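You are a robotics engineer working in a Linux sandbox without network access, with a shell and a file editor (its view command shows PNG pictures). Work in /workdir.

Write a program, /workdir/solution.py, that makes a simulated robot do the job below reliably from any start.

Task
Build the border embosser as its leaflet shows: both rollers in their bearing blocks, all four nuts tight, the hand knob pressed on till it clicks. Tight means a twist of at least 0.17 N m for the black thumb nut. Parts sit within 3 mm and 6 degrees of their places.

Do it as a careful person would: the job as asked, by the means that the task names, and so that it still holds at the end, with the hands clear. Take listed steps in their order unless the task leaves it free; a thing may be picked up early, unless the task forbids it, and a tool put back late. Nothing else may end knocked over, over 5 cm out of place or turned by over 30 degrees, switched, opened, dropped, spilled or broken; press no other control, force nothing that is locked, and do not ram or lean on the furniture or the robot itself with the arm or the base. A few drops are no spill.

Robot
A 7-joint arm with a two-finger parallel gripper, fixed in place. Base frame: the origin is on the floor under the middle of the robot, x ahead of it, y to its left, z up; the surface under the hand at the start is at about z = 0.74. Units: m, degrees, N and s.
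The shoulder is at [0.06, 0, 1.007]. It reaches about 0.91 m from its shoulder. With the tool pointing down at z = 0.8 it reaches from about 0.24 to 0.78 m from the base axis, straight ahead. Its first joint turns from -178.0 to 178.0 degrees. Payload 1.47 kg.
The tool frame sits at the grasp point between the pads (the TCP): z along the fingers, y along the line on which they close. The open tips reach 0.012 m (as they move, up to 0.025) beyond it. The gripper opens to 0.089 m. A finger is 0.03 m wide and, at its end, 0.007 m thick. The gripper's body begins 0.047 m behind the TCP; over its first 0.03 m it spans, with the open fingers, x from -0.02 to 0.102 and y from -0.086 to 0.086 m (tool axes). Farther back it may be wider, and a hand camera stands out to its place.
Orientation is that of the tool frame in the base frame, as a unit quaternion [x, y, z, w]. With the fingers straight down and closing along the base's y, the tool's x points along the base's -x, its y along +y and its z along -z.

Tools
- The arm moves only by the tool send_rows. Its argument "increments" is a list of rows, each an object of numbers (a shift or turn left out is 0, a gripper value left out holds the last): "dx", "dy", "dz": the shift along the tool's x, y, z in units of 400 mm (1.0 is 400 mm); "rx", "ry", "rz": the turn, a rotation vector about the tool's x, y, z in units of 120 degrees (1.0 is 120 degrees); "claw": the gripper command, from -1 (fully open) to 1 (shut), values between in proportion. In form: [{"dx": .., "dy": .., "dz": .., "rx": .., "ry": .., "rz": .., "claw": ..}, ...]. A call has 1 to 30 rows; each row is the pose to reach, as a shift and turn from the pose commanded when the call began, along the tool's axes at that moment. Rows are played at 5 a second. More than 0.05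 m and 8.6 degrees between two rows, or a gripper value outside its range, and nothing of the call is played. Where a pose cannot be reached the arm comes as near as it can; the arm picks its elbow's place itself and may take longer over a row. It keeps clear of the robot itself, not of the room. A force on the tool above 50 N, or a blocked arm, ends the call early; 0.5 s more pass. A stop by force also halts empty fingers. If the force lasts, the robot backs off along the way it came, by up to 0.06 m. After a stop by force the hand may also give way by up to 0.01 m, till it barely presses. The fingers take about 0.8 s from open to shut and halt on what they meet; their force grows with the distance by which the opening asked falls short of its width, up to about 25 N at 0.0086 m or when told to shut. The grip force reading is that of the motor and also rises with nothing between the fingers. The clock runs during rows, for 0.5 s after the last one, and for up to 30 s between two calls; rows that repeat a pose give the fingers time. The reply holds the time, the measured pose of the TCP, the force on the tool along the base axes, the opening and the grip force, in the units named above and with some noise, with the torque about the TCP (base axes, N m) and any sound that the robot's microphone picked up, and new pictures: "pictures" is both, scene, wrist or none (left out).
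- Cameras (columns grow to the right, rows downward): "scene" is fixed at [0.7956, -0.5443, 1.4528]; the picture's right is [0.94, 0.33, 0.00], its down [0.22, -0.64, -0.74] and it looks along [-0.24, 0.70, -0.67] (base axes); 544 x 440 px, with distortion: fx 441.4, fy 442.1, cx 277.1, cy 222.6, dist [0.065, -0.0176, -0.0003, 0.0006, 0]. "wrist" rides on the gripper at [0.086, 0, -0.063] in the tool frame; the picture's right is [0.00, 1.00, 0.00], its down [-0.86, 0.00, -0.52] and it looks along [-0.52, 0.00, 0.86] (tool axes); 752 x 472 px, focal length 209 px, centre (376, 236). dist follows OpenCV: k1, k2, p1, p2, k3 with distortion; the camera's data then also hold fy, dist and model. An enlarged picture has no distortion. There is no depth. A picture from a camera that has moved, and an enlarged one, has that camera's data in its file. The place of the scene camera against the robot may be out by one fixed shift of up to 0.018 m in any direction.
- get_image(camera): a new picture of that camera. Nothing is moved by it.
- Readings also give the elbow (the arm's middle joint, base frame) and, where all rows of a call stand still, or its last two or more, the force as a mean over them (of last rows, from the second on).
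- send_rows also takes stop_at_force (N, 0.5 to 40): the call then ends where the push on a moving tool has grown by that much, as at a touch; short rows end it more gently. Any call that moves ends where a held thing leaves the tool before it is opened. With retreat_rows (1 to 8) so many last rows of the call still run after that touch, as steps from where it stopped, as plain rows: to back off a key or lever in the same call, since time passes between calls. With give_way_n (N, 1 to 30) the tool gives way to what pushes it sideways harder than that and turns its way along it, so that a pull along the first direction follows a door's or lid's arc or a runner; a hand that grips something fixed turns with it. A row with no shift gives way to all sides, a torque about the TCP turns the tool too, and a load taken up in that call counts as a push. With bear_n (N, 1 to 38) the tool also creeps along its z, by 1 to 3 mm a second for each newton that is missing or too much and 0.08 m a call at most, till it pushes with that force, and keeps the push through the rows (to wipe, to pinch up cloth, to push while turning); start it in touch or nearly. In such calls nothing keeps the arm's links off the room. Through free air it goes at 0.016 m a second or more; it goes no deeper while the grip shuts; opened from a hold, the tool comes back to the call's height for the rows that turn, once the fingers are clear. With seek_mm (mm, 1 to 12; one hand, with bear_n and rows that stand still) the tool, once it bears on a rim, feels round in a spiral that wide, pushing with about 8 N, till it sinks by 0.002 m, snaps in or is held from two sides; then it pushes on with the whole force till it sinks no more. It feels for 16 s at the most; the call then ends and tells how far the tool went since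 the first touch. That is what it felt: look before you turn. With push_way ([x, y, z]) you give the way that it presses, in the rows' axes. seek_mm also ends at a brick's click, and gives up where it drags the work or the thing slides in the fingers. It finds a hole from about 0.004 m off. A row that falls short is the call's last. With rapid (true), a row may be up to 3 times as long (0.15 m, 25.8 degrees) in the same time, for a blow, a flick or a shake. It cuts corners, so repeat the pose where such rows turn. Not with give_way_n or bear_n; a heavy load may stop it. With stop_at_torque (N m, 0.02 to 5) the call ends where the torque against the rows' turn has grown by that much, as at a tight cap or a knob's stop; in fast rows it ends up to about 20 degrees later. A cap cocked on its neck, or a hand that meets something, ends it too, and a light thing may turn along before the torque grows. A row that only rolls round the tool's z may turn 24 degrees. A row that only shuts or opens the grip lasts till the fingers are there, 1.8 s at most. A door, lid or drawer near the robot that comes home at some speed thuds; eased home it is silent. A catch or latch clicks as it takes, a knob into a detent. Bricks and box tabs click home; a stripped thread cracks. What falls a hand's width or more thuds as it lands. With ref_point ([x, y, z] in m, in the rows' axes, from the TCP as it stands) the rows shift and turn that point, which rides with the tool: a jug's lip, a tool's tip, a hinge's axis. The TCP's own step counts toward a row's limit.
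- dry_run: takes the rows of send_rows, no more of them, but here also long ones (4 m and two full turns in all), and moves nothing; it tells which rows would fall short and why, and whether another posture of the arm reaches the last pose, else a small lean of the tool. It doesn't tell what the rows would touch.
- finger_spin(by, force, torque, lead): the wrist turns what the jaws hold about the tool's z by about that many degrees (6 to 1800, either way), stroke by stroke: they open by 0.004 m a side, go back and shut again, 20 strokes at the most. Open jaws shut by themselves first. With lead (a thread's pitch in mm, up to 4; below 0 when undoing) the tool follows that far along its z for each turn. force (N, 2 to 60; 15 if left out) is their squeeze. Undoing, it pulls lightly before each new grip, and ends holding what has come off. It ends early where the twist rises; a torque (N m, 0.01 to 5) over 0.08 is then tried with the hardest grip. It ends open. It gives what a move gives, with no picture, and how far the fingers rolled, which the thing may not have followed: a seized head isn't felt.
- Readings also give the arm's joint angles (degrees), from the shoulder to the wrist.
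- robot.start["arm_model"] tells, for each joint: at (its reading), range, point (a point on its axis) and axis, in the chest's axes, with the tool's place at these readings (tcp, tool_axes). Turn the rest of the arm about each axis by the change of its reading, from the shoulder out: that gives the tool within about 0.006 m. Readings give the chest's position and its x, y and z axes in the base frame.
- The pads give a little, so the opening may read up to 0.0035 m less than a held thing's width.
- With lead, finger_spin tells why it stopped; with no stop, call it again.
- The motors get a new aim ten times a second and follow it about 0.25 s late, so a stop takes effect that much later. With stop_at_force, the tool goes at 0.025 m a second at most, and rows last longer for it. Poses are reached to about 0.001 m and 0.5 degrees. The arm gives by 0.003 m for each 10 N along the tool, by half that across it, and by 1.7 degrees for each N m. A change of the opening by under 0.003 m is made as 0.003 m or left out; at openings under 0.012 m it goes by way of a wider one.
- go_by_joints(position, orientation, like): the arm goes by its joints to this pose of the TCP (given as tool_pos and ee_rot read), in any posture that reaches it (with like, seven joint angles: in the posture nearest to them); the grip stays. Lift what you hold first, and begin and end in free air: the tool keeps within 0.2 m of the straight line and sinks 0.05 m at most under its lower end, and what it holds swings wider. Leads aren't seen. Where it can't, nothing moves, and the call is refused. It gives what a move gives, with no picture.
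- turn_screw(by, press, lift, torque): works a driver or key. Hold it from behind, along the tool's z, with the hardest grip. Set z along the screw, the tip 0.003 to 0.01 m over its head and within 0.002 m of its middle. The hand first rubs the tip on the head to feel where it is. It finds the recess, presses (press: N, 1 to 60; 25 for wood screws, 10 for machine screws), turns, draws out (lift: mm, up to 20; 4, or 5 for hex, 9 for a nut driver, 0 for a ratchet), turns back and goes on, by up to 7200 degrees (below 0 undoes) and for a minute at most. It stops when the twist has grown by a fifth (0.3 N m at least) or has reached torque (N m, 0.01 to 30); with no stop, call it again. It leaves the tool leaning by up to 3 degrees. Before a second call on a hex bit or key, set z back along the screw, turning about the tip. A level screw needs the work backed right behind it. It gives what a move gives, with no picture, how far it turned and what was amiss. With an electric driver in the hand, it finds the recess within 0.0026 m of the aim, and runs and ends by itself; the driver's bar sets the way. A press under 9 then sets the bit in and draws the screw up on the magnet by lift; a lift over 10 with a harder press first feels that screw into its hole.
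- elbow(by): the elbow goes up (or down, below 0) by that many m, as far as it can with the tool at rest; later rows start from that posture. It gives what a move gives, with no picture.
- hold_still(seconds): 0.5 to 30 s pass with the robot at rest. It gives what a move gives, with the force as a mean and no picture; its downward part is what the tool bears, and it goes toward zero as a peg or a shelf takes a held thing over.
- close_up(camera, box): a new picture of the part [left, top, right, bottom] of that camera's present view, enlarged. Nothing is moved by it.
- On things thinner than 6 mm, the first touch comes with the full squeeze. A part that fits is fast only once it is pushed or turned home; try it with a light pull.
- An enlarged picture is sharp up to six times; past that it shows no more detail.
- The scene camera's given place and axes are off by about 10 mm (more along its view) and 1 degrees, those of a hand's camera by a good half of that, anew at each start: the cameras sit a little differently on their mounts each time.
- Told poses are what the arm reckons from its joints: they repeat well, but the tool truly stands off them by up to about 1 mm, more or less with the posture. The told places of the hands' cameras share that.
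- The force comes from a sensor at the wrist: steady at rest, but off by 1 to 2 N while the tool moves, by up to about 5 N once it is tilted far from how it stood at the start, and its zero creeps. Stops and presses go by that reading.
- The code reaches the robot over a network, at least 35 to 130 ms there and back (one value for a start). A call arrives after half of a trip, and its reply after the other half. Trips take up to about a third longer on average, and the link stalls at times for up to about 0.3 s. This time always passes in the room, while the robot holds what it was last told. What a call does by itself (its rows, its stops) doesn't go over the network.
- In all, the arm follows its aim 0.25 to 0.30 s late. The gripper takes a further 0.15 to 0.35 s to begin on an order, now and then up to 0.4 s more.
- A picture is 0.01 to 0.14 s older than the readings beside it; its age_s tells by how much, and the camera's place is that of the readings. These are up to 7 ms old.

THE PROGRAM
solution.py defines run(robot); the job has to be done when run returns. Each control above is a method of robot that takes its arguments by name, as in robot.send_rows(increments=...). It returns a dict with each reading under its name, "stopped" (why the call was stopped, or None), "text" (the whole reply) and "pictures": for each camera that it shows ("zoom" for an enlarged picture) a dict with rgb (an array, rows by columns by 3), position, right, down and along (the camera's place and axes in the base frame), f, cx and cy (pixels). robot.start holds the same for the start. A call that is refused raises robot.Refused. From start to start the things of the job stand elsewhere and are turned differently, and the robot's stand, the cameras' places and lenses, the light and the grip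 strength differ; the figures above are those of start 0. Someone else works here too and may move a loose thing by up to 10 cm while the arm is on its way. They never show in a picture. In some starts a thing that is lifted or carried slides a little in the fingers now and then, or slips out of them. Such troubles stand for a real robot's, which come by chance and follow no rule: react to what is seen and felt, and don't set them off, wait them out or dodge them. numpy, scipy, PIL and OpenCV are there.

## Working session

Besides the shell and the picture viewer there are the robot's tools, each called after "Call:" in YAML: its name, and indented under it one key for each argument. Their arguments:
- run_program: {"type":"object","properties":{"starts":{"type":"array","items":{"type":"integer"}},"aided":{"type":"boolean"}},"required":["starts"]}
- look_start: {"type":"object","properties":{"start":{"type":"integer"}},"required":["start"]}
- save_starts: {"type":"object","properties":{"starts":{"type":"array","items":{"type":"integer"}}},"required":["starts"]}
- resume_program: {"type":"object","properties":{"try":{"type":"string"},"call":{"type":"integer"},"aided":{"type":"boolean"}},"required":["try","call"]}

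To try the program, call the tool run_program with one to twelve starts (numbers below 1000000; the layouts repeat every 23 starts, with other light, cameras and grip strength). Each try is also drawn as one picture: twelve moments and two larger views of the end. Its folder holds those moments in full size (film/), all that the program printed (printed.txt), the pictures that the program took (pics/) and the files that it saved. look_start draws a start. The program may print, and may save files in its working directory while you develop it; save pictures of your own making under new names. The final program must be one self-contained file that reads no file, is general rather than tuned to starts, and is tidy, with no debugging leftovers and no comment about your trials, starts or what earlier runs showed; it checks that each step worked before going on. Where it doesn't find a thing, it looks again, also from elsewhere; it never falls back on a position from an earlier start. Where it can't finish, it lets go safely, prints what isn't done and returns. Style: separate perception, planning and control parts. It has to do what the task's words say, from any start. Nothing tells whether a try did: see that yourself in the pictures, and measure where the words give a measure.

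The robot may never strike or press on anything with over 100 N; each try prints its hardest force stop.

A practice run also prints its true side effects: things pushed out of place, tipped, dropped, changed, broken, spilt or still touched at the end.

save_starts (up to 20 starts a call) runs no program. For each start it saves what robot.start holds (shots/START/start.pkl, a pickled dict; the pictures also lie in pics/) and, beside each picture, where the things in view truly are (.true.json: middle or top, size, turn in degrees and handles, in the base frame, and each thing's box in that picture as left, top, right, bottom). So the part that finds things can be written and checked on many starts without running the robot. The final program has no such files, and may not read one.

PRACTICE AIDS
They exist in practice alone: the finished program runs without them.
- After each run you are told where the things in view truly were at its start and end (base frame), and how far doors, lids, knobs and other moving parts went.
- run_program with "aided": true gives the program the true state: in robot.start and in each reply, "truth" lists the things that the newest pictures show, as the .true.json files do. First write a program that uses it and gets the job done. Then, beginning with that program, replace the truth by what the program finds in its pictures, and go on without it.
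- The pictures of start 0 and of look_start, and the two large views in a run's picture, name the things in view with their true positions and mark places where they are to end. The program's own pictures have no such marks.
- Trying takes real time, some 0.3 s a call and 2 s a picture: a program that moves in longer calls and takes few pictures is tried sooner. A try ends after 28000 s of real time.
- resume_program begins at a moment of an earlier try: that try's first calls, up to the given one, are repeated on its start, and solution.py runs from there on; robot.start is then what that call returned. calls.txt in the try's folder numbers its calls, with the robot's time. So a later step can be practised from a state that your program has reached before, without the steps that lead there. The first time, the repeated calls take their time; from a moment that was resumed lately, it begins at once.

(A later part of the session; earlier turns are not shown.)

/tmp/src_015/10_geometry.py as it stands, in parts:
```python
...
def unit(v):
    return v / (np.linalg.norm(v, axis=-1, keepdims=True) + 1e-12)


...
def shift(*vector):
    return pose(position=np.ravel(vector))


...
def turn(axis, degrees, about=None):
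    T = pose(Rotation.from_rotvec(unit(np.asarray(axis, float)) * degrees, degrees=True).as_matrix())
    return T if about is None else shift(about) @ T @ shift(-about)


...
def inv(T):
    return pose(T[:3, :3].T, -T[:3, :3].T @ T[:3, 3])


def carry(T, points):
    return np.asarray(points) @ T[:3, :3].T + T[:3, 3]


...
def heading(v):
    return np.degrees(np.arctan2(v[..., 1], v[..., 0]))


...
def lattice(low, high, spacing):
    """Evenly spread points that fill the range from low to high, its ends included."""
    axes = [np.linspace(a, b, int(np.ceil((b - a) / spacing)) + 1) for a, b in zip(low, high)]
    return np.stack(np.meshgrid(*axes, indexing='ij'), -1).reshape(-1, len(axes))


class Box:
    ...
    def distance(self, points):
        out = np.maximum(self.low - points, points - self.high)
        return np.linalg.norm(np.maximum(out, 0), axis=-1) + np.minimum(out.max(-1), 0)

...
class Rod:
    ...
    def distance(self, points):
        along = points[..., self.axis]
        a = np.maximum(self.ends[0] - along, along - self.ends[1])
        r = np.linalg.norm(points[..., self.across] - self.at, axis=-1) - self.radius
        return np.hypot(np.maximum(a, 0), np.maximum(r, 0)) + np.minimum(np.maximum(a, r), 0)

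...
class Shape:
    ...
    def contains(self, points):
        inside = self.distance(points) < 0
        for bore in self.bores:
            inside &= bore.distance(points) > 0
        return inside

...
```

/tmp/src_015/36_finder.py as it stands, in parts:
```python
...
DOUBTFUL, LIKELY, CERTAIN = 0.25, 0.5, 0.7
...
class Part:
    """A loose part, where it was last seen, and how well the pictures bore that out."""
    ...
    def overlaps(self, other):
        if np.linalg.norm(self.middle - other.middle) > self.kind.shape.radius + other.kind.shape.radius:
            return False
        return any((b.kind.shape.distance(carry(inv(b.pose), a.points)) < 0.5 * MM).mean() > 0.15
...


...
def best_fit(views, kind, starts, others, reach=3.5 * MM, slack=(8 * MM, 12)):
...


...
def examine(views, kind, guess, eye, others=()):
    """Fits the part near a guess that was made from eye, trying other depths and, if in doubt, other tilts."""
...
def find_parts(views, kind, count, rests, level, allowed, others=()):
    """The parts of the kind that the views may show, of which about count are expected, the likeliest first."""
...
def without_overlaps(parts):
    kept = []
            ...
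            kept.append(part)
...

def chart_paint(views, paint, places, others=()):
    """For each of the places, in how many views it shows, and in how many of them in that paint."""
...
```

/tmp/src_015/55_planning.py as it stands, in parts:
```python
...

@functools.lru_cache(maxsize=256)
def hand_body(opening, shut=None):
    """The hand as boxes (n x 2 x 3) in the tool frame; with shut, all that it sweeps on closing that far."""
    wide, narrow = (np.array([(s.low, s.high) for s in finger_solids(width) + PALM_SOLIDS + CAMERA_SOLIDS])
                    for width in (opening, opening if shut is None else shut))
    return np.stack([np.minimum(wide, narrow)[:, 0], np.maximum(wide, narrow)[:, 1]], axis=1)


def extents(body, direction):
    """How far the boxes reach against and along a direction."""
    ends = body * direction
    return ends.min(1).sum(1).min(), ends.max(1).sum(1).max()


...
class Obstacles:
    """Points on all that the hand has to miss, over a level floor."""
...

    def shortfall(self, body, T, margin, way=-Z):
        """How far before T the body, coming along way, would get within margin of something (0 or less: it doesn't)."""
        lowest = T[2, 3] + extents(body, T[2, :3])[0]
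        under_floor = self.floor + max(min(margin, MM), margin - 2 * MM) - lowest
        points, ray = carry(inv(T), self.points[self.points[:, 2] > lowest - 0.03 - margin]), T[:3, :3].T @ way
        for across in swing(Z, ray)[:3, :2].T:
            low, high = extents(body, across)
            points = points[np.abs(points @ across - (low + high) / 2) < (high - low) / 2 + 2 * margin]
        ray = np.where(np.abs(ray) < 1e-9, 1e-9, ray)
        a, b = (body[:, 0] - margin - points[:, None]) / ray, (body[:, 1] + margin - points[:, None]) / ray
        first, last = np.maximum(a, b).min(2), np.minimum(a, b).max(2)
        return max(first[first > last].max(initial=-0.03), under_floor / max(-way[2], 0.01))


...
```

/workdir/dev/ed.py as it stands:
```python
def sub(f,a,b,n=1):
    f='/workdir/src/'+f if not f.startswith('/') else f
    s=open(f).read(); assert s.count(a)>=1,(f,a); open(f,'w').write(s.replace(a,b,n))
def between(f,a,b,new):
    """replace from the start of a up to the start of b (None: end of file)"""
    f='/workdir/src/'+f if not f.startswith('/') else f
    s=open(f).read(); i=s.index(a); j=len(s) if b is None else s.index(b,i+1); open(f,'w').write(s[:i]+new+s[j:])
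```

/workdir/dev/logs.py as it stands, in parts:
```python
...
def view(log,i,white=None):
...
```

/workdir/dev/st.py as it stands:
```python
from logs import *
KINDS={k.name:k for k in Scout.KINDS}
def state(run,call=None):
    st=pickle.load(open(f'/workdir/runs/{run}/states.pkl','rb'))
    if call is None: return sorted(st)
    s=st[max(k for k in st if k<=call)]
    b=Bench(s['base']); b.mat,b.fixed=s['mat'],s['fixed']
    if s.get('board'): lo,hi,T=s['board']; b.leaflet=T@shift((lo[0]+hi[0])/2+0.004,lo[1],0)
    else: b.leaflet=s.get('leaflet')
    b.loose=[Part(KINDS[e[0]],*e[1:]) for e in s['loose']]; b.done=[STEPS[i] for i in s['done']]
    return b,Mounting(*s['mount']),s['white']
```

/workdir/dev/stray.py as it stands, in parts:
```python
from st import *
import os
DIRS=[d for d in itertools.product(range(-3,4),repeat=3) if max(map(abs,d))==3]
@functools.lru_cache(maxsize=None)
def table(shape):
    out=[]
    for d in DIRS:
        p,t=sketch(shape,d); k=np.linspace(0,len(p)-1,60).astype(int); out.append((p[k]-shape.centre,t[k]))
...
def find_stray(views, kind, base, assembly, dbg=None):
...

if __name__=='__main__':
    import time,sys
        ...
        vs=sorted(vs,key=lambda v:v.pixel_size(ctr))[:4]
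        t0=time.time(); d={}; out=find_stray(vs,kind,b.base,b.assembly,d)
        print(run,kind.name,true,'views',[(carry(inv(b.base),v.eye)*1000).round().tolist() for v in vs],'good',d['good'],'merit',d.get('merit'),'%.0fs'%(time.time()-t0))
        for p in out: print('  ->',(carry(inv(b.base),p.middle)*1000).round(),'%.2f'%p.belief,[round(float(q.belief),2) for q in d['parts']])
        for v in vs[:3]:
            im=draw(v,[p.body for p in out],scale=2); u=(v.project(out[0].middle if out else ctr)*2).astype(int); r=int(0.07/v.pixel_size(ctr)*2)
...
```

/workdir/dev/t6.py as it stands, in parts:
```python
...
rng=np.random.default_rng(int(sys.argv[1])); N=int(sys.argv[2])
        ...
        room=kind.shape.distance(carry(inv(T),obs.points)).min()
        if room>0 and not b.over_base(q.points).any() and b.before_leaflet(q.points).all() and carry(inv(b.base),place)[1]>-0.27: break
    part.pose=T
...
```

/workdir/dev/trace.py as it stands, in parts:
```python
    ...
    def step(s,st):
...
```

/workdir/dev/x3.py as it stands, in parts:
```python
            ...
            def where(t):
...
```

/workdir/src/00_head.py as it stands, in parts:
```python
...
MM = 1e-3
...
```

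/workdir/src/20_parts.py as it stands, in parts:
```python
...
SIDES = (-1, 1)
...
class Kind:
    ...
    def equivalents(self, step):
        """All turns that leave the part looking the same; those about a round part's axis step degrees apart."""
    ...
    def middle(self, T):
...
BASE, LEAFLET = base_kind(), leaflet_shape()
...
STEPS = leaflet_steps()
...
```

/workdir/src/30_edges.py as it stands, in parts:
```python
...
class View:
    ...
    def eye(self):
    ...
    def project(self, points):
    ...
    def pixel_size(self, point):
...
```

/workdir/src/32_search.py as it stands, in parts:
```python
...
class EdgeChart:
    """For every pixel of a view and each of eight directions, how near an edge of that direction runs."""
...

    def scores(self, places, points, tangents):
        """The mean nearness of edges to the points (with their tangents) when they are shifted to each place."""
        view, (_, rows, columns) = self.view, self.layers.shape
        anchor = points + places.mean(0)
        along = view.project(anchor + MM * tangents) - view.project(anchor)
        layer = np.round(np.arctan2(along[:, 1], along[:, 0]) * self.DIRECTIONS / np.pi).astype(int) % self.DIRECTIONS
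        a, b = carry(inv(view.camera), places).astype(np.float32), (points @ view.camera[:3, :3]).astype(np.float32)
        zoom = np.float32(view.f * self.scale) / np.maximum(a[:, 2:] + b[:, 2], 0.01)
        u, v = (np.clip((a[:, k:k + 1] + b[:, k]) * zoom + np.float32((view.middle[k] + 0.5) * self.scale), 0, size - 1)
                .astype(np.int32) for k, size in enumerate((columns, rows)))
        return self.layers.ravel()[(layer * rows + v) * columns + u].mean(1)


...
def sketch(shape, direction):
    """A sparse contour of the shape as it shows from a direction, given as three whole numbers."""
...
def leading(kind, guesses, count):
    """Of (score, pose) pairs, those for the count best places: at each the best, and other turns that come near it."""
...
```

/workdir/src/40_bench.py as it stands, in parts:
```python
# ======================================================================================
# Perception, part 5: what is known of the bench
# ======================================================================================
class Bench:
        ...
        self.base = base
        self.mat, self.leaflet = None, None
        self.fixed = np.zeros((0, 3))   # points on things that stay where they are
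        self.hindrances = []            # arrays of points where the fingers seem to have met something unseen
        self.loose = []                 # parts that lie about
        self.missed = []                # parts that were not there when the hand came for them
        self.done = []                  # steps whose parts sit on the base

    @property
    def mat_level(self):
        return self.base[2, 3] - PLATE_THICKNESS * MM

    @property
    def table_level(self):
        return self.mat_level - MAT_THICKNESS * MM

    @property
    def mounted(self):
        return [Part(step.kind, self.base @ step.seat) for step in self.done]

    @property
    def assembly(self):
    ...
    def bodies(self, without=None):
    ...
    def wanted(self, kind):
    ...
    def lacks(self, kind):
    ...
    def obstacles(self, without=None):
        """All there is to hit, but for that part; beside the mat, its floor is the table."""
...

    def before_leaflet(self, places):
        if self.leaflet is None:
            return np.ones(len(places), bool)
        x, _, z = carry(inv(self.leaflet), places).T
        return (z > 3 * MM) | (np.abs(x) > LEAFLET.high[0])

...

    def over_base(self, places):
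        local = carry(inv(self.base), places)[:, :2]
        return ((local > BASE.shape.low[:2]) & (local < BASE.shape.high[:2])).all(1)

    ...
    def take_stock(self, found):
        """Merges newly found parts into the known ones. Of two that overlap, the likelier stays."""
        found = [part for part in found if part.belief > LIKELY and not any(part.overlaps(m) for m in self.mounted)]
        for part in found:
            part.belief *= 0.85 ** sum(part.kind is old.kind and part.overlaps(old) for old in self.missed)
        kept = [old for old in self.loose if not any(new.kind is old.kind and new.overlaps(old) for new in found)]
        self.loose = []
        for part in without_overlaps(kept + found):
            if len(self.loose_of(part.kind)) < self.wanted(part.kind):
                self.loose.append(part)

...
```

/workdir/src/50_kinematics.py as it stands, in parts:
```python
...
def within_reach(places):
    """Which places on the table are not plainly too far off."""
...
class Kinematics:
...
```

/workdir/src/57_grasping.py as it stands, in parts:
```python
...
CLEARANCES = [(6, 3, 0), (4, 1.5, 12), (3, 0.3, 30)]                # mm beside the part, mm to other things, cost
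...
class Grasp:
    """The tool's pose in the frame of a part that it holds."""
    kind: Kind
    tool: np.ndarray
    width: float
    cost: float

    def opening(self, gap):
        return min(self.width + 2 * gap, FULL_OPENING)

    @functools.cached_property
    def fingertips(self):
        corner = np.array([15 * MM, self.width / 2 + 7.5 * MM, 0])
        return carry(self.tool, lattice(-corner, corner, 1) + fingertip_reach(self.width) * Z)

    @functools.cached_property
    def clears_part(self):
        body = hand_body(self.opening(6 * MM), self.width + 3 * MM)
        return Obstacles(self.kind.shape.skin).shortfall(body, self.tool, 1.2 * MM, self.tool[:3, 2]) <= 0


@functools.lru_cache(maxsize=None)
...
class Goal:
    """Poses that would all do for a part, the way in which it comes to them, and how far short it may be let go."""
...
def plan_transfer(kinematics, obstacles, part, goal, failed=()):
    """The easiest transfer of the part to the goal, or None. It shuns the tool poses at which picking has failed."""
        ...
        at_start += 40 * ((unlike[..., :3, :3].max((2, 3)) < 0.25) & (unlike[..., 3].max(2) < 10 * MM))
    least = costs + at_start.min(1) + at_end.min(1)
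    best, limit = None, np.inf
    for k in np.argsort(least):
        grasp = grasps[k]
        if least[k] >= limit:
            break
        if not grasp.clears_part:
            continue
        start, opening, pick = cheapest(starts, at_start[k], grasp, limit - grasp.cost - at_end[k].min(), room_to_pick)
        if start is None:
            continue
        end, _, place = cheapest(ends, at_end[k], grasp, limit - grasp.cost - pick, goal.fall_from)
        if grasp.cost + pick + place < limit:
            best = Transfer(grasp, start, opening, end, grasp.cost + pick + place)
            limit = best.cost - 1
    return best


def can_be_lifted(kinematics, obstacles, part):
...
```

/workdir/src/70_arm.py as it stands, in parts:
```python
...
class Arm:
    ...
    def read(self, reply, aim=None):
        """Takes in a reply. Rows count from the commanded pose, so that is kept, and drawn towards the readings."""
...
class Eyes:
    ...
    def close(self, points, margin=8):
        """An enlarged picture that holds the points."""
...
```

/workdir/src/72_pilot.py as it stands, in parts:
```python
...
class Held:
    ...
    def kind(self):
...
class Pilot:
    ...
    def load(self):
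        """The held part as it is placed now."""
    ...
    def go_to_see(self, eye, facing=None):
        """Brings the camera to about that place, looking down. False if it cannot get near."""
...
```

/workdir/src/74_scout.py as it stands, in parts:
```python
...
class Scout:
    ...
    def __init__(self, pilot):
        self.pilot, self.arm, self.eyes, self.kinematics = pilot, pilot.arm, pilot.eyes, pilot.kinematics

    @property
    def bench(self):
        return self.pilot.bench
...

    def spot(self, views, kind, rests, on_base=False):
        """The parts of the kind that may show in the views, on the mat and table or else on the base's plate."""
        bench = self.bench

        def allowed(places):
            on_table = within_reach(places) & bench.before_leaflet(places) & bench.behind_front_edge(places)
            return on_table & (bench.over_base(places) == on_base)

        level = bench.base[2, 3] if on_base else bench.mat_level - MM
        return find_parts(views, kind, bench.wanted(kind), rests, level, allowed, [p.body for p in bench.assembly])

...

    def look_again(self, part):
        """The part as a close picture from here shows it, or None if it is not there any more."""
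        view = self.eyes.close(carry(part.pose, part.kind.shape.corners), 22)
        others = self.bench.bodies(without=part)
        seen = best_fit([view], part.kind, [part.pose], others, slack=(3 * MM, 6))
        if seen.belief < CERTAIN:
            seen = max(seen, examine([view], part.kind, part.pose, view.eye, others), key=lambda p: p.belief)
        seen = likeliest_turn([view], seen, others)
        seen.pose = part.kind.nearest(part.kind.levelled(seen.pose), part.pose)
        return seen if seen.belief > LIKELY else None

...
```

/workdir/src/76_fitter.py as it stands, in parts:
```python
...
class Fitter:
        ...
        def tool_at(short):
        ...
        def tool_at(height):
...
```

View /workdir/view/a.png

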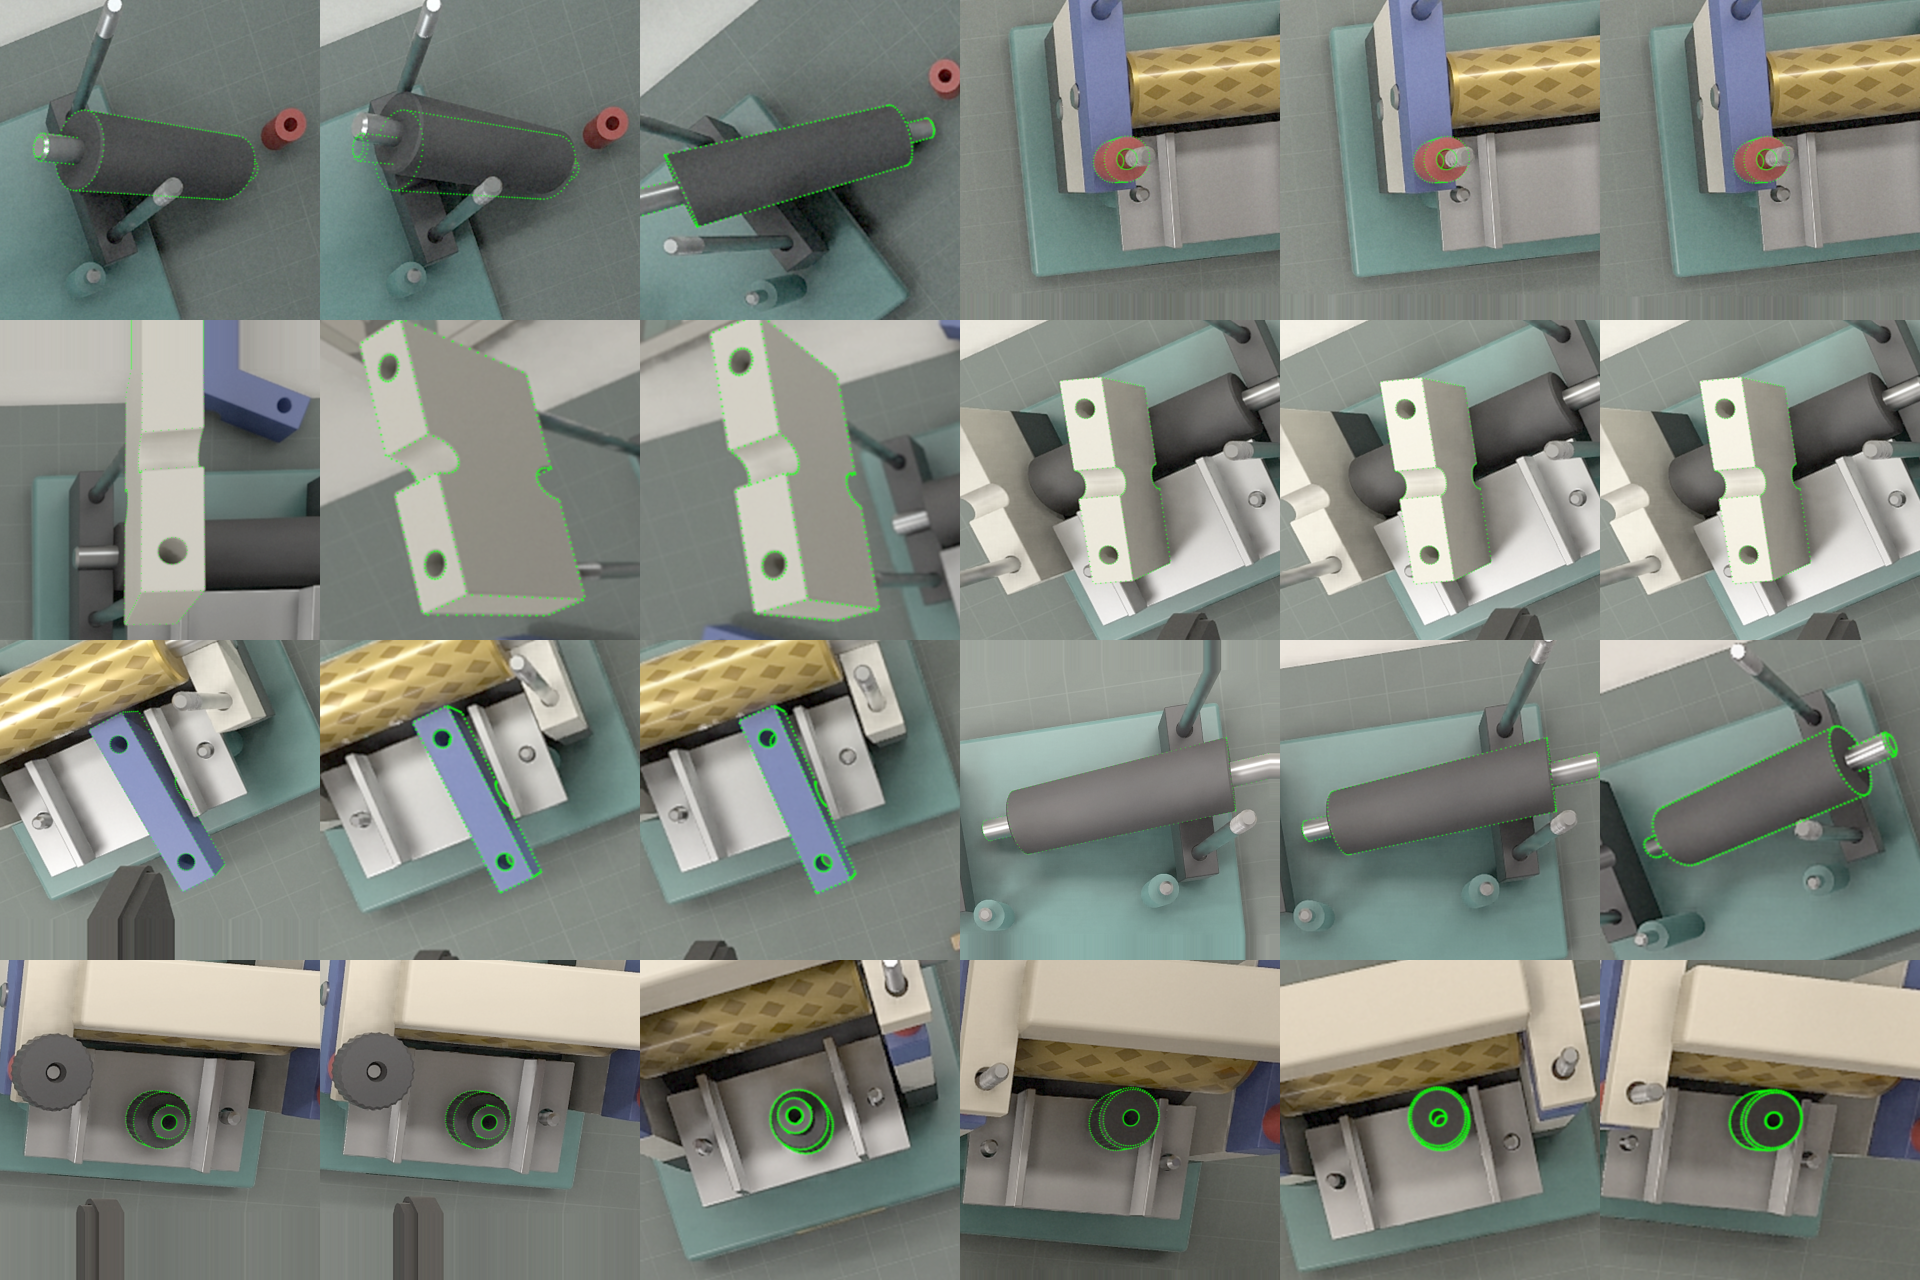

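```bash
cd /workdir; cat > src/38_strays.py <<'E'
# ======================================================================================
# Perception, part 5: finding a part that has fallen onto the assembly and may lie in any way
# ======================================================================================
class PaintVolume:
    """For the cells of a grid around the assembly, how far the views agree that something in a paint fills them."""
    LOW, HIGH, CELL = np.array([[-150, -135, -12], [150, 105, 138], [3, 3, 3]]) * MM

    def __init__(self, views, paint, assembly):
        self.base, bodies = assembly[0].pose, [part.body for part in assembly]
        self.size = np.round((self.HIGH - self.LOW) / self.CELL).astype(int) + 1
        places = carry(self.base, self.LOW + np.argwhere(np.ones(self.size)) * self.CELL)
        some = np.flatnonzero(chart_paint(views, paint, places)[1])
        shows, painted = chart_paint(views, paint, places[some], bodies)
        room = np.min([shape.distance(carry(inv(T), places[some])) for shape, T in bodies], axis=0)
        self.votes = np.full(len(places), -1.0)
        self.votes[some] = np.where(room > -MM, np.maximum((3 * painted - 2 * shows) / (shows + 1), -1), -1)
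        self.likely_places = places[some[(self.votes[some] > 0.2) & (room < 25 * MM)]]

    def fill(self, points, poses):
        """The mean vote at the points, for each of a stack of poses."""
        poses = inv(self.base) @ poses
        cells = (points @ poses[:, :3, :3].swapaxes(1, 2) + poses[:, None, :3, 3] - self.LOW) / self.CELL
        return self.votes[np.ravel_multi_index(cells.round().astype(int).T, self.size, 'clip')].mean(0)


@functools.lru_cache(maxsize=None)
def sketchbook(shape):
    """Directions all round, and for each a sketch (points about the shape's middle, tangents) of equal length."""
    directions = [d for d in itertools.product(range(-3, 4), repeat=3) if np.abs(d).max() == 3]
    sketches = [np.array(sketch(shape, d)) for d in directions]
    sketches = np.array([s[:, np.linspace(0, s.shape[1] - 1, 60).astype(int)] for s in sketches])
    return unit(np.array(directions)), sketches - [[shape.centre], [np.zeros(3)]]


def outline_scores(chart, shape, poses):
    """How well the shape's contour meets the chart's edges, for each of a stack of poses of its middle."""
    directions, sketches = sketchbook(shape)
    turns, middles = poses[:, :3, :3], poses[:, None, :3, 3]
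    facing = ((chart.view.eye - middles) @ turns @ directions.T)[:, 0].argmax(1)
    points, tangents = sketches[facing].swapaxes(0, 1) @ turns.swapaxes(1, 2)
    return chart.nearness(points + middles, tangents).mean(1)


def find_strays(views, kind, assembly, rng):
    """The parts of the kind that may lie on the assembly. Random poses are drawn, thinned out and bettered in turn."""
    def merits(poses):
        return volume.fill(core, poses) / 2 + np.mean([outline_scores(chart, shape, poses) for chart in charts], axis=0)

    def stack(turns, places):
        poses = np.tile(np.eye(4), (len(places), 1, 1))
        poses[:, :3, :3], poses[:, :3, 3] = turns.as_matrix(), places
        return poses

    shape, volume = kind.shape, PaintVolume(views, kind.paint, assembly)
    if not len(volume.likely_places):
        return []
    core = rng.uniform(shape.low, shape.high, (4000, 3))
    core = core[np.min([s.distance(core) for s in shape.solids if s.painted], axis=0) < -0.7 * MM][:40] - shape.centre
    poses = stack(Rotation.from_quat(rng.normal(size=(100000, 4))), rng.choice(volume.likely_places, 100000))
    poses = poses[np.argsort(-volume.fill(core, poses))[:10000]]
    for tolerance, count, rounds in ((6 * MM, 1000, 12), (4 * MM, 300, 30), (2.5 * MM, 100, 40)):
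        charts = [EdgeChart(view, view.pixel_size(volume.base[:3, 3] + 0.04 * Z), tolerance) for view in views]
        poses = poses[np.argsort(-merits(poses))[:count]]
        merit = merits(poses)
        for _ in range(rounds):
            shifts, turns = rng.normal(0, tolerance * rng.uniform(0.15, 1, (count, 1)), (2, count, 3))
            trials = poses @ stack(Rotation.from_rotvec(2 * turns / shape.radius), shifts)
            gains = np.maximum(merits(trials) - merit, 0)
            poses[gains > 0], merit = trials[gains > 0], merit + gains
    guesses = [(score, T @ shift(-shape.centre)) for score, T in zip(merit, poses)]
    guesses = [(score, T) for score, T in guesses if not any(Part(kind, T).overlaps(part) for part in assembly[1:])]
    others = [part.body for part in assembly]
    parts = [best_fit(views, kind, [T], others, slack=(8 * MM, 20)) for _, T in leading(kind, guesses, 5)]
    return [examine(views, kind, part.pose, views[0].eye, others) for part in without_overlaps(parts)[:2]]
E
cd dev; python3 - <<'E'
from ed import *
sub('40_bench.py','Perception, part 5','Perception, part 6')
between('32_search.py','    def scores(self, places','\n\n@functools.lru_cache(maxsize=None)\ndef rest_poses','''    def _layer(self, points, tangents):
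        along = self.view.project(points + MM * tangents) - self.view.project(points)
        return np.round(heading(along) * self.DIRECTIONS / 180).astype(int) % self.DIRECTIONS

    def nearness(self, points, tangents):
        """How near to each of the points an edge runs along its tangent."""
        cells = np.clip((self.view.project(points) + 0.5) * self.scale, 0, np.array(self.layers.shape[:0:-1]) - 1)
        return self.layers[self._layer(points, tangents), cells[..., 1].astype(int), cells[..., 0].astype(int)]

    def scores(self, places, points, tangents):
        """The mean nearness for the points when they are shifted to each of many places close together."""
        view, (_, rows, columns) = self.view, self.layers.shape
        layer = self._layer(points + places.mean(0), tangents)
        a, b = carry(inv(view.camera), places).astype(np.float32), (points @ view.camera[:3, :3]).astype(np.float32)
        zoom = np.float32(view.f * self.scale) / np.maximum(a[:, 2:] + b[:, 2], 0.01)
        u, v = (np.clip((a[:, k:k + 1] + b[:, k]) * zoom + np.float32((view.middle[k] + 0.5) * self.scale), 0, size - 1)
                .astype(np.int32) for k, size in enumerate((columns, rows)))
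        return self.layers.ravel()[(layer * rows + v) * columns + u].mean(1)
''')
between('74_scout.py','    def spot(self','    def look_again','''    def spot(self, views, kind, rests):
        """The parts of the kind that may show in the views, on the mat or the table."""
        bench = self.bench
        others = [part.body for part in bench.assembly]
        return find_parts(views, kind, bench.wanted(kind), rests, bench.mat_level - MM, bench.on_table, others)

    def search(self, kind, near):
        """Looks for missing parts of the kind, however they lie: first around near, then farther and farther off."""
        bench = self.bench
        first = np.r_[near[:2], bench.mat_level]
        places = carry(bench.base, lattice((-0.48, -0.2, 0), (0.48, 0.16, 0), 0.24))
        places[:, 2] = bench.mat_level
        for place in [first, *sorted(places, key=lambda place: np.linalg.norm(place - first))]:
            if not bench.lacks(kind):
                return
            eyes = place + carry(turn(Z, heading(place)), [(-0.03, s * 0.08, 0.27) for s in SIDES])
            views = self.look_from(eyes, place + lattice((-0.15, -0.15, 0), (0.15, 0.15, 0), 1))
            found = self.spot(views, kind, range(len(kind.rests)))
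            if np.linalg.norm(place - bench.base[:3, 3]) < 0.15:
                found += self.search_assembly(kind)
            bench.take_stock(found)

    def search_assembly(self, kind):
        """The parts of the kind that may lie on the base or lean against it, as seen from four sides."""
        base = self.bench.base
        eyes = carry(base, [(0.1, -0.14, 0.25), (0.1, 0.1, 0.25), (-0.1, 0.1, 0.25), (-0.1, -0.14, 0.25)])
        views = self.look_from(eyes, carry(base, lattice((-0.1, -0.09, 0), (0.1, 0.06, 0.1), 1)))
        return find_strays(views, kind, self.bench.assembly, self.rng) if views else []

    def look_from(self, eyes, points):
        """Enlarged pictures of the points, from those of the eyes that the camera gets near."""
        return [self.eyes.close(points, 0) for eye in eyes if self.pilot.go_to_see(eye)]

''')
sub('74_scout.py','''pilot.eyes, pilot.kinematics

''','''pilot.eyes, pilot.kinematics
        self.rng = np.random.default_rng(0)

''')
between('40_bench.py','    def before_leaflet','    def over_base','''    def on_table(self, places):
        """Which places are in reach, and neither under the base, behind the leaflet nor before the table's edge."""
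        free = within_reach(places) & ~self.over_base(places)
        if self.leaflet is not None:
            x, _, z = carry(inv(self.leaflet), places).T
            free &= (z > 3 * MM) | (np.abs(x) > LEAFLET.high[0])
        if self.mat is not None:
            free &= places[:, :2] @ self.base[:2, 1] > (self.mat @ self.base[:2, 1]).min() - 0.05
        return free

''')
sub('/workdir/dev/t6.py','not b.over_base(q.points).any() and b.before_leaflet(q.points).all() and carry(inv(b.base),place)[1]>-0.27','b.on_table(q.points).all()')
s=open('stray.py').read()
j=s.index("if __name__")
t=s[j:].replace("d={}; out=find_stray(vs,kind,b.base,b.assembly,d)","out=find_strays(vs,kind,b.assembly,np.random.default_rng(int(os.environ.get('SEED',0))))").replace(",'good',d['good'],'merit',d.get('merit')","").replace(",[round(float(q.belief),2) for q in d['parts']]","")
t=t.replace("        for v in vs[:3]:","""        if out:
            K=Kinematics(log[0][2]); p=max(out,key=lambda p:p.belief); b.loose.append(p); B=b.base; step=STEPS[i]
            goal=Goal([B@step.seat@E for E in kind.equivalents(15)],B[:3,:3]@step.way,step.fall,B[:3,:3]@step.lead_in)
            tr=plan_transfer(K,b.obstacles(p),p,goal); print('     direct',tr and round(tr.cost),'lift',can_be_lifted(K,b.obstacles(p),p))
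        for v in vs[:3]:""")
open('stray.py','w').write('from st import *\nimport os\n'+t)
E
python3 stray.py 0 1 2 3 4 5 6 7
```

```text
Still running in the background as job /tmp/bash_jobs.1000/ef45c021fb44 (pid 22162).
```

```bash
cat /tmp/bash_jobs.1000/ef45c021fb44/stdout /tmp/bash_jobs.1000/ef45c021fb44/stderr; ps aux --sort=-%cpu | head -5; free -m
```

```text
USER       PID %CPU %MEM    VSZ   RSS TTY      STAT START   TIME COMMAND
root         1  0.4  0.3  66704 14460 ?        S<Ll Dec25   3:11 /process_api --firecracker-init --addr 0.0.0.0:2024 --max-ws-buffer-size 32768 --block-local-connections --log-vsock-port 5002 --control-vsock-port 5001 --listen-vsock-port 2024 --tcp-readiness-only --auth-required
root      5477  0.3  0.0      0     0 ?        I    04:34   1:07 [kdamond.0]
               total        used        free      shared  buff/cache   available
Mem:            3984         608        3216          13         395        3376
Swap:              0           0           0
```

```bash
kill -INT 22166; sleep 2; cat /tmp/bash_jobs.1000/ef45c021fb44/stdout /tmp/bash_jobs.1000/ef45c021fb44/stderr
```

```text
023_start1 rubber roller (90, 1, 26) views [[-6.0, -49.0, 264.0], [-5.0, -50.0, 265.0], [141.0, -84.0, 251.0], [127.0, -52.0, 252.0]] 7s
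  -> [89. -4. 26.] 0.54
  -> [97.  5. -3.] 0.36
     direct 23 lift True
023_start2 spacer (-43, 33, 5) views [[-121.0, -32.0, 263.0], [-120.0, -32.0, 265.0], [-121.0, -32.0, 264.0], [20.0, -38.0, 250.0]] 6s
  -> [56. 26. 78.] 0.57
  -> [-62. -28.  82.] 0.80
     direct None lift False
Traceback (most recent call last):
  File "/workdir/dev/stray.py", line 16, in <module>
    t0=time.time(); out=find_strays(vs,kind,b.assembly,np.random.default_rng(int(os.environ.get('SEED',0))))
                        ~~~~~~~~~~~^^^^^^^^^^^^^^^^^^^^^^^^^^^^^^^^^^^^^^^^^^^^^^^^^^^^^^^^^^^^^^^^^^^^^^^^^
  File "/workdir/src/38_strays.py", line 74, in find_strays
    return [examine(views, kind, part.pose, views[0].eye, others) for part in without_overlaps(parts)[:2]]
            ~~~~~~~^^^^^^^^^^^^^^^^^^^^^^^^^^^^^^^^^^^^^^^^^^^^^^
  File "/workdir/src/36_finder.py", line 62, in examine
    part = best_fit(views, kind, [shift(unit(eye - middle) * depth * MM) @ guess for depth in (-5, 1, 7)], others)
  File "/workdir/src/36_finder.py", line 41, in best_fit
    fits = [fit_shape(views, kind.shape, T, reach, others, slack) for T in starts]
            ~~~~~~~~~^^^^^^^^^^^^^^^^^^^^^^^^^^^^^^^^^^^^^^^^^^^^
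  File "/workdir/src/30_edges.py", line 143, in fit_shape
    matches = [EdgeMatches(v, shape, T, 2.5 * s + 1, others) for v, s in zip(views, sigmas)]
               ~~~~~~~~~~~^^^^^^^^^^^^^^^^^^^^^^^^^^^^^^^^^^
  File "/workdir/src/30_edges.py", line 83, in __init__
    self._search(along, reach)
    ~~~~~~~~~~~~^^^^^^^^^^^^^^
  File "/workdir/src/30_edges.py", line 88, in _search
    profile = sum(sample(self.view.tones, line + k * along[:, None]) for k in (-2, -1, 0, 1, 2)) / 5
              ~~~^^^^^^^^^^^^^^^^^^^^^^^^^^^^^^^^^^^^^^^^^^^^^^^^^^^^^^^^^^^^^^^^^^^^^^^^^^^^^^^
  File "/workdir/src/30_edges.py", line 88, in <genexpr>
    profile = sum(sample(self.view.tones, line + k * along[:, None]) for k in (-2, -1, 0, 1, 2)) / 5
                  ~~~~~~^^^^^^^^^^^^^^^^^^^^^^^^^^^^^^^^^^^^^^^^^^^^
  File "/workdir/src/30_edges.py", line 60, in sample
    values = cv2.remap(image, flat[..., 0], flat[..., 1], cv2.INTER_LINEAR, borderMode=cv2.BORDER_REPLICATE)
KeyboardInterrupt
```

```bash
cd /workdir/dev; python3 - <<'E'
from ed import *
between('38_strays.py','    guesses = [(score, T @',None,'''    others = [part.body for part in assembly]
    guesses = leading(kind, list(zip(merit, poses @ shift(-shape.centre))), 5)
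    parts = without_overlaps([best_fit(views, kind, [T], others, slack=(8 * MM, 20)) for _, T in guesses])
    parts = [part for part in parts if not any(part.overlaps(other) for other in assembly)]
    return [examine(views, kind, part.pose, views[0].eye, others) for part in parts[:2]]
''')
sub('55_planning.py','''def extents(''','''@functools.lru_cache(maxsize=256)
def hand_balls(opening):
    """Middles and radii of balls that lie within the hand and nearly fill it."""
    balls = [(middle, radius) for low, high in hand_body(opening) for radius in [min(high - low) / 2]
             for middle in lattice(low + radius, high - 0.999 * radius, 2.2 * radius)]
    return tuple(map(np.array, zip(*balls)))


def extents(''')
sub('55_planning.py','''    def shortfall(self''','''    @functools.cached_property
    def tree(self):
        return KDTree(self.points)

    def plainly_hit(self, opening, tools):
        """A quick test for a stack of tool poses: at which of them the hand is sure to be in something."""
        middles, radii = hand_balls(opening)
        middles = middles @ tools[:, :3, :3].swapaxes(1, 2) + tools[:, None, :3, 3]
        return (self.tree.query(middles, distance_upper_bound=radii.max())[0] < radii).any(1)

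    def shortfall(self''')
sub('57_grasping.py','''            continue
        start, opening, pick =''','''            continue
        at_start[k, obstacles.plainly_hit(grasp.opening(CLEARANCES[-1][0] * MM), starts @ grasp.tool)] = np.inf
        start, opening, pick =''')
E
python3 -c "
from core import *
print(len(hand_balls(0.03)[0]))"; timeout 550 python3 -u stray.py 0 1 2 3 4 5 6 7
```

```text
292
023_start1 rubber roller (90, 1, 26) views [[-6.0, -49.0, 264.0], [-5.0, -50.0, 265.0], [141.0, -84.0, 251.0], [127.0, -52.0, 252.0]] 7s
  -> [89. -4. 26.] 0.54
  -> [97.  5. -3.] 0.36
     direct 23 lift True
023_start2 spacer (-43, 33, 5) views [[-121.0, -32.0, 263.0], [-120.0, -32.0, 265.0], [-121.0, -32.0, 264.0], [20.0, -38.0, 250.0]] 5s
023_start3 white bearing block (-63, 3, 115) views [[-123.0, -54.0, 278.0], [63.0, -72.0, 264.0], [8.0, -46.0, 264.0], [-89.0, -29.0, 263.0]] 9s
  -> [-63.   3. 114.] 0.79
  -> [ 9. 29. 18.] 0.38
     direct 7 lift True
023_start5 white bearing block (-4, -15, 54) views [[114.0, -48.0, 266.0], [115.0, -48.0, 267.0], [115.0, -49.0, 267.0], [63.0, -60.0, 253.0]] 8s
  -> [ -3. -14.  54.] 0.91
  -> [ 39. -49.  75.] 0.53
     direct 1 lift True
023_start5 blue bearing block (15, -56, 46) views [[113.0, -49.0, 267.0], [82.0, -78.0, 253.0], [66.0, -66.0, 253.0], [-73.0, -39.0, 253.0]] 6s
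023_start6 rubber roller (26, 1, 29) views [[4.0, -55.0, 281.0], [4.0, -55.0, 281.0], [104.0, -49.0, 267.0], [-51.0, -10.0, 266.0]] 5s
  -> [26. -0. 30.] 0.76
     direct 22 lift True
023_start6 thumb nut None views [[-112.0, -23.0, 281.0], [-113.0, -24.0, 281.0], [56.0, -122.0, 267.0], [79.0, -69.0, 266.0]] 6s
023_start4 thumb nut None views [[-116.0, -75.0, 273.0], [30.0, -66.0, 259.0], [-130.0, -46.0, 259.0]] 5s
```

```bash
cd /workdir/dev; python3 - <<'E'
from ed import *
between('38_strays.py','    others = [part.body for part in assembly]\n    guesses',None,'''    guesses = leading(kind, list(zip(merit, poses @ shift(-shape.centre))), 5)
    parts = without_overlaps([best_fit(views, kind, [T], others, slack=(8 * MM, 20)) for _, T in guesses])
    parts = [examine(views, kind, part.pose, views[0].eye, others) for part in parts if part.belief > DOUBTFUL]
    return [part for part in parts if room_at(part.points, others).min() < 3 * MM
            and room_at(carry(part.pose, core + shape.centre), others).min() > -1.5 * MM]
''')
sub('38_strays.py','''    shape, volume = kind.shape, PaintVolume(views, kind.paint, assembly)
''','''    shape, others = kind.shape, [part.body for part in assembly]
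    volume = PaintVolume(views, kind.paint, assembly)
''')
sub('38_strays.py','''    core = core[np.min([s.distance(core) for s in shape.solids if s.painted], axis=0) < -0.7 * MM][:40] - shape.centre
''','''    depth = -np.min([solid.distance(core) for solid in shape.solids if solid.painted], axis=0)
    core = core[(depth > 0.7 * MM) & shape.contains(core)][:40] - shape.centre
''')
sub('38_strays.py','''np.min([shape.distance(carry(inv(T), places[some])) for shape, T in bodies], axis=0)''','room_at(places[some], bodies)')
sub('38_strays.py','''class PaintVolume:''','''def room_at(points, bodies):
    """The signed distance from each of the points to the nearest of the bodies."""
    return np.min([shape.distance(carry(inv(T), points)) for shape, T in bodies], axis=0)


class PaintVolume:''')
sub('40_bench.py',''' and not any(part.overlaps(m) for m in self.mounted)]''',']')
between('40_bench.py','''    @property
    def mounted''','''    @property
    def built''','''    @property
    def assembly(self):
        return [Part(BASE, self.base)] + [Part(step.kind, self.base @ step.seat) for step in self.done]

''')
E
grep -n "mounted" ../src/*.py; timeout 550 python3 -u stray.py 0 1 2 3 4 5 6 7
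```

```text
../src/40_bench.py:28:        """The base with all that is mounted on it, as one shape in the base's frame."""
../src/90_job.py:31:            print(f'Not finished, because {reason}. Still to be mounted: {", ".join(left)}.')
../src/90_job.py:73:        """How far short of its seat the step's part sits, or None if it has to be mounted anew."""
023_start1 rubber roller (90, 1, 26) views [[-6.0, -49.0, 264.0], [-5.0, -50.0, 265.0], [141.0, -84.0, 251.0], [127.0, -52.0, 252.0]] 8s
  -> [89. -4. 26.] 0.54
     direct 23 lift True
023_start2 spacer (-43, 33, 5) views [[-121.0, -32.0, 263.0], [-120.0, -32.0, 265.0], [-121.0, -32.0, 264.0], [20.0, -38.0, 250.0]] 5s
023_start3 white bearing block (-63, 3, 115) views [[-123.0, -54.0, 278.0], [63.0, -72.0, 264.0], [8.0, -46.0, 264.0], [-89.0, -29.0, 263.0]] 11s
  -> [-63.   3. 114.] 0.79
  -> [-14. -52.  48.] 0.35
  -> [  0. -36.  69.] 0.35
  -> [21. 25. 24.] 0.34
     direct 7 lift True
023_start5 white bearing block (-4, -15, 54) views [[114.0, -48.0, 266.0], [115.0, -48.0, 267.0], [115.0, -49.0, 267.0], [63.0, -60.0, 253.0]] 8s
  -> [ -3. -14.  54.] 0.91
  -> [ 37. -48.  90.] 0.60
     direct 1 lift True
023_start5 blue bearing block (15, -56, 46) views [[113.0, -49.0, 267.0], [82.0, -78.0, 253.0], [66.0, -66.0, 253.0], [-73.0, -39.0, 253.0]] 6s
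  -> [ 16. -55.  46.] 0.88
     direct 19 lift True
023_start6 rubber roller (26, 1, 29) views [[4.0, -55.0, 281.0], [4.0, -55.0, 281.0], [104.0, -49.0, 267.0], [-51.0, -10.0, 266.0]] 6s
  -> [26. -0. 30.] 0.76
     direct 22 lift True
023_start6 thumb nut None views [[-112.0, -23.0, 281.0], [-113.0, -24.0, 281.0], [56.0, -122.0, 267.0], [79.0, -69.0, 266.0]] 7s
  -> [  7. -46.  46.] 0.89
     direct None lift False
023_start4 thumb nut None views [[-116.0, -75.0, 273.0], [30.0, -66.0, 259.0], [-130.0, -46.0, 259.0]] 5s
  -> [ 13. -28.  47.] 0.75
     direct None lift False
```

```bash
cd /workdir; sed -n '/ 555 /,$p' runs/023_start4/trace.txt | cut -c1-200 | head -40; cd dev; python3 - <<'E'
from st import *
log=load('023_start4'); b,m,w=state('023_start4',580)
print('leaflet',carry(inv(b.base),b.leaflet[:3,3])*1000,(inv(b.base)@b.leaflet)[:3,:3])
for i in range(568,600):
    e=log[i]
    if e[2].get('stopped'):
        T=tool_at(log,i); print(i,e[2]['stopped'],e[2]['ft_force'],e[2]['moment']); print((inv(b.base)@T)[:3]*[1,1,1,1000], e[2]['grip_width'])
        for name,pts in (('asm',np.vstack([p.points for p in b.assembly])),('all',b.obstacles().points)):
            print(name,Obstacles(pts).shortfall(hand_body(e[2]['grip_width']),T,0,T[:3,2])*1000)
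E
```

```text
 303    555       stop: stopped in row 8: the force on the tool changed by as much as was asked; the commanded pose now lies on the ro | heard None F [-0.3  0.5  1.7] w 0.0284
 306    559    held w 14.8 [-0.1  0.5  0.8]
 309    564       base [ 1.2  0.  -0.2] [ 0.2 -0.1 -0. ] 0.81 z 759.8
 309    564    in hand [-0.3 -0.3  3.1] [-0.7  0.2  0. ] [-0.2 -0.   3.1] 0.95
 316    573    inserted [-0.5 -0.1  0.3] [0.1 0.1 0.1] [-0.3  0.   3.6] [ 15.5  22.3  30.1 109.4 -13.3  51.9   7. ]
 321    577       base [ 0.2 -0.   0.2] [-0.1  0.1 -0. ] 0.83 z 760.0
 321    577    seat ('0.82', '[-0.1 -0.6 -0.1] [-0.3 -0.1  0. ]')
 321    577 STEP 10 spacer rss 267
 321    577    take [299. -73.  -6.] cost 0 lean 0/0 roll -3/2 [ 0.  0. 28.]
 323    581    look_again ('0.95', '[ 0.8 -0.3 -0.4] [0. 0. 0.]')
 327    588    held w 15.6 [-0.2  0.5  0.9]
 330    591       base [0.5 0.2 0.8] [ 0.  -0.2  0.1] 0.83 z 760.8
 330    591    in hand [ 1.4  0.3 -0.5] [-0.  -0.2  0. ] [ 1.3  0.3 -0.5] 0.96
 337    600    inserted [-0.2  0.  -0.2] [-0.3 -0.1 -0.1] [-0.2  0.4  0.8] [ 13.2  34.5  23.6  90.3 -15.4  58.2  11.3]
 342    604       base [-0.2 -0.1 -0.2] [-0.1  0.1  0. ] 0.81 z 760.5
 342    604    seat ('0.83', '[-0.1 -0.2 -0.5] [ 0.3 -0.   0. ]')
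 342    604 STEP 11 spacer rss 267
 342    604    take [ 174. -114.   -7.] cost 0 lean 0/0 roll 6/-2 [ 0.  0. 28.]
 344    607    look_again ('0.95', '[ 0.3  0.1 -0.5] [ 0.  0. -0.]')
 348    614    held w 15.1 [-0.4  0.2  0.6]
 351    618       base [-0.6  0.2 -0.4] [ 0.   0.2 -0.2] 0.82 z 760.2
 351    618    in hand [ 0.2  0.1 -0.3] [-0.1  0.3 -0. ] [ 0.3  0.1 -0.3] 0.95
 358    627    inserted [-0.2 -0.3  0.1] [ 0.  -0.2 -0.2] [0.1 0.3 2.7] [ 19.7  33.   28.9  94.2 -18.   57.5   9.7]
 363    631       base [-0.1 -0.3  0.2] [-0.   0.   0.1] 0.83 z 760.3
 363    631    seat ('0.84', '[0.4 0.1 0. ] [ 0.7 -0.6 -0. ]')
 363    631 STEP 12 spacer rss 267
 363    631    take [207. -84.  -6.] cost 0 lean 0/0 roll 6/1 [ 0.  0. 28.]
 365    634    look_again ('0.96', '[ 0.7 -0.  -0.4] [ 0.  0. -0.]')
 369    641    held w 15.1 [-0.3  0.2  0.5]
 372    644       base [ 0.2  0.1 -0.5] [ 0.1 -0.   0.1] 0.81 z 759.8
 372    644    in hand [-0.1  0.3 -0.2] [0.1 0.  0. ] [-0.   0.3 -0.2] 0.96
 377    651    inserted [ 0.8 -0.2  0.7] [0.  0.1 0.1] [-0.4 -0.1  3.1] [  8.5  24.9  25.  105.  -12.9  53.    9.1]
 382    655       base [ 0.1 -0.4 -0. ] [-0.1 -0.1  0. ] 0.82 z 759.8
 382    655    seat ('0.87', '[-0.1 -0.7  0. ] [-0.1 -0.1 -0. ]')
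 382    655 STEP 13 bridge rss 267
 382    655    take [-295. -203.    1.] cost 10 lean 11/0 roll -36/82 [ 0.  0. 28.]
 384    660    look_again ('0.80', '[ 0.1  0.4 -1.6] [9.6 0.  0.6]')
 388    667    held w 24.0 [-0.4  0.1 -0.6]
 390    674       stop: stopped in row 27: the held thing left the tool; the commanded pose is now the measured one | heard None F [-0.3  0.   0.9] w 0.0
 391    675 !! travel Setback the bridge slipped out of the fingers
leaflet [ 94.704  129.6396 -19.8729] [[ 0.9999  0.0121 -0.0056]
 [-0.0108  0.4924 -0.8703]
 [-0.0078  0.8703  0.4925]]
570 stopped in row 8: the force on the tool changed by as much as was asked; the commanded pose now lies on the row's line, as far along as the tool got [-3.4, 1.0, 1.3] [-0.12, -0.2, 0.03]
[[  0.6351   0.1362   0.7604 -66.6277]
 [  0.0818  -0.9907   0.1092 101.1071]
 [  0.7681  -0.0072  -0.6403  14.6821]] 0.0332
asm -17.563641736983406
all 12.948224735737016
580 stopped in row 2: the force on the tool changed by as much as was asked; the commanded pose now lies on the row's line, as far along as the tool got [-0.3, 1.8, 2.9] [-0.17, -0.1, -0.06]
[[ -0.9123   0.3754  -0.1638 -53.9793]
 [  0.3702   0.9269   0.0622 102.2184]
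 [  0.1752  -0.0039  -0.9845  52.4665]] 0.0313
asm 3.9587969823095666
all 3.9587969823095666Traceback (most recent call last):
  File "<stdin>", line 5, in <module>
IndexError: list index out of range
```

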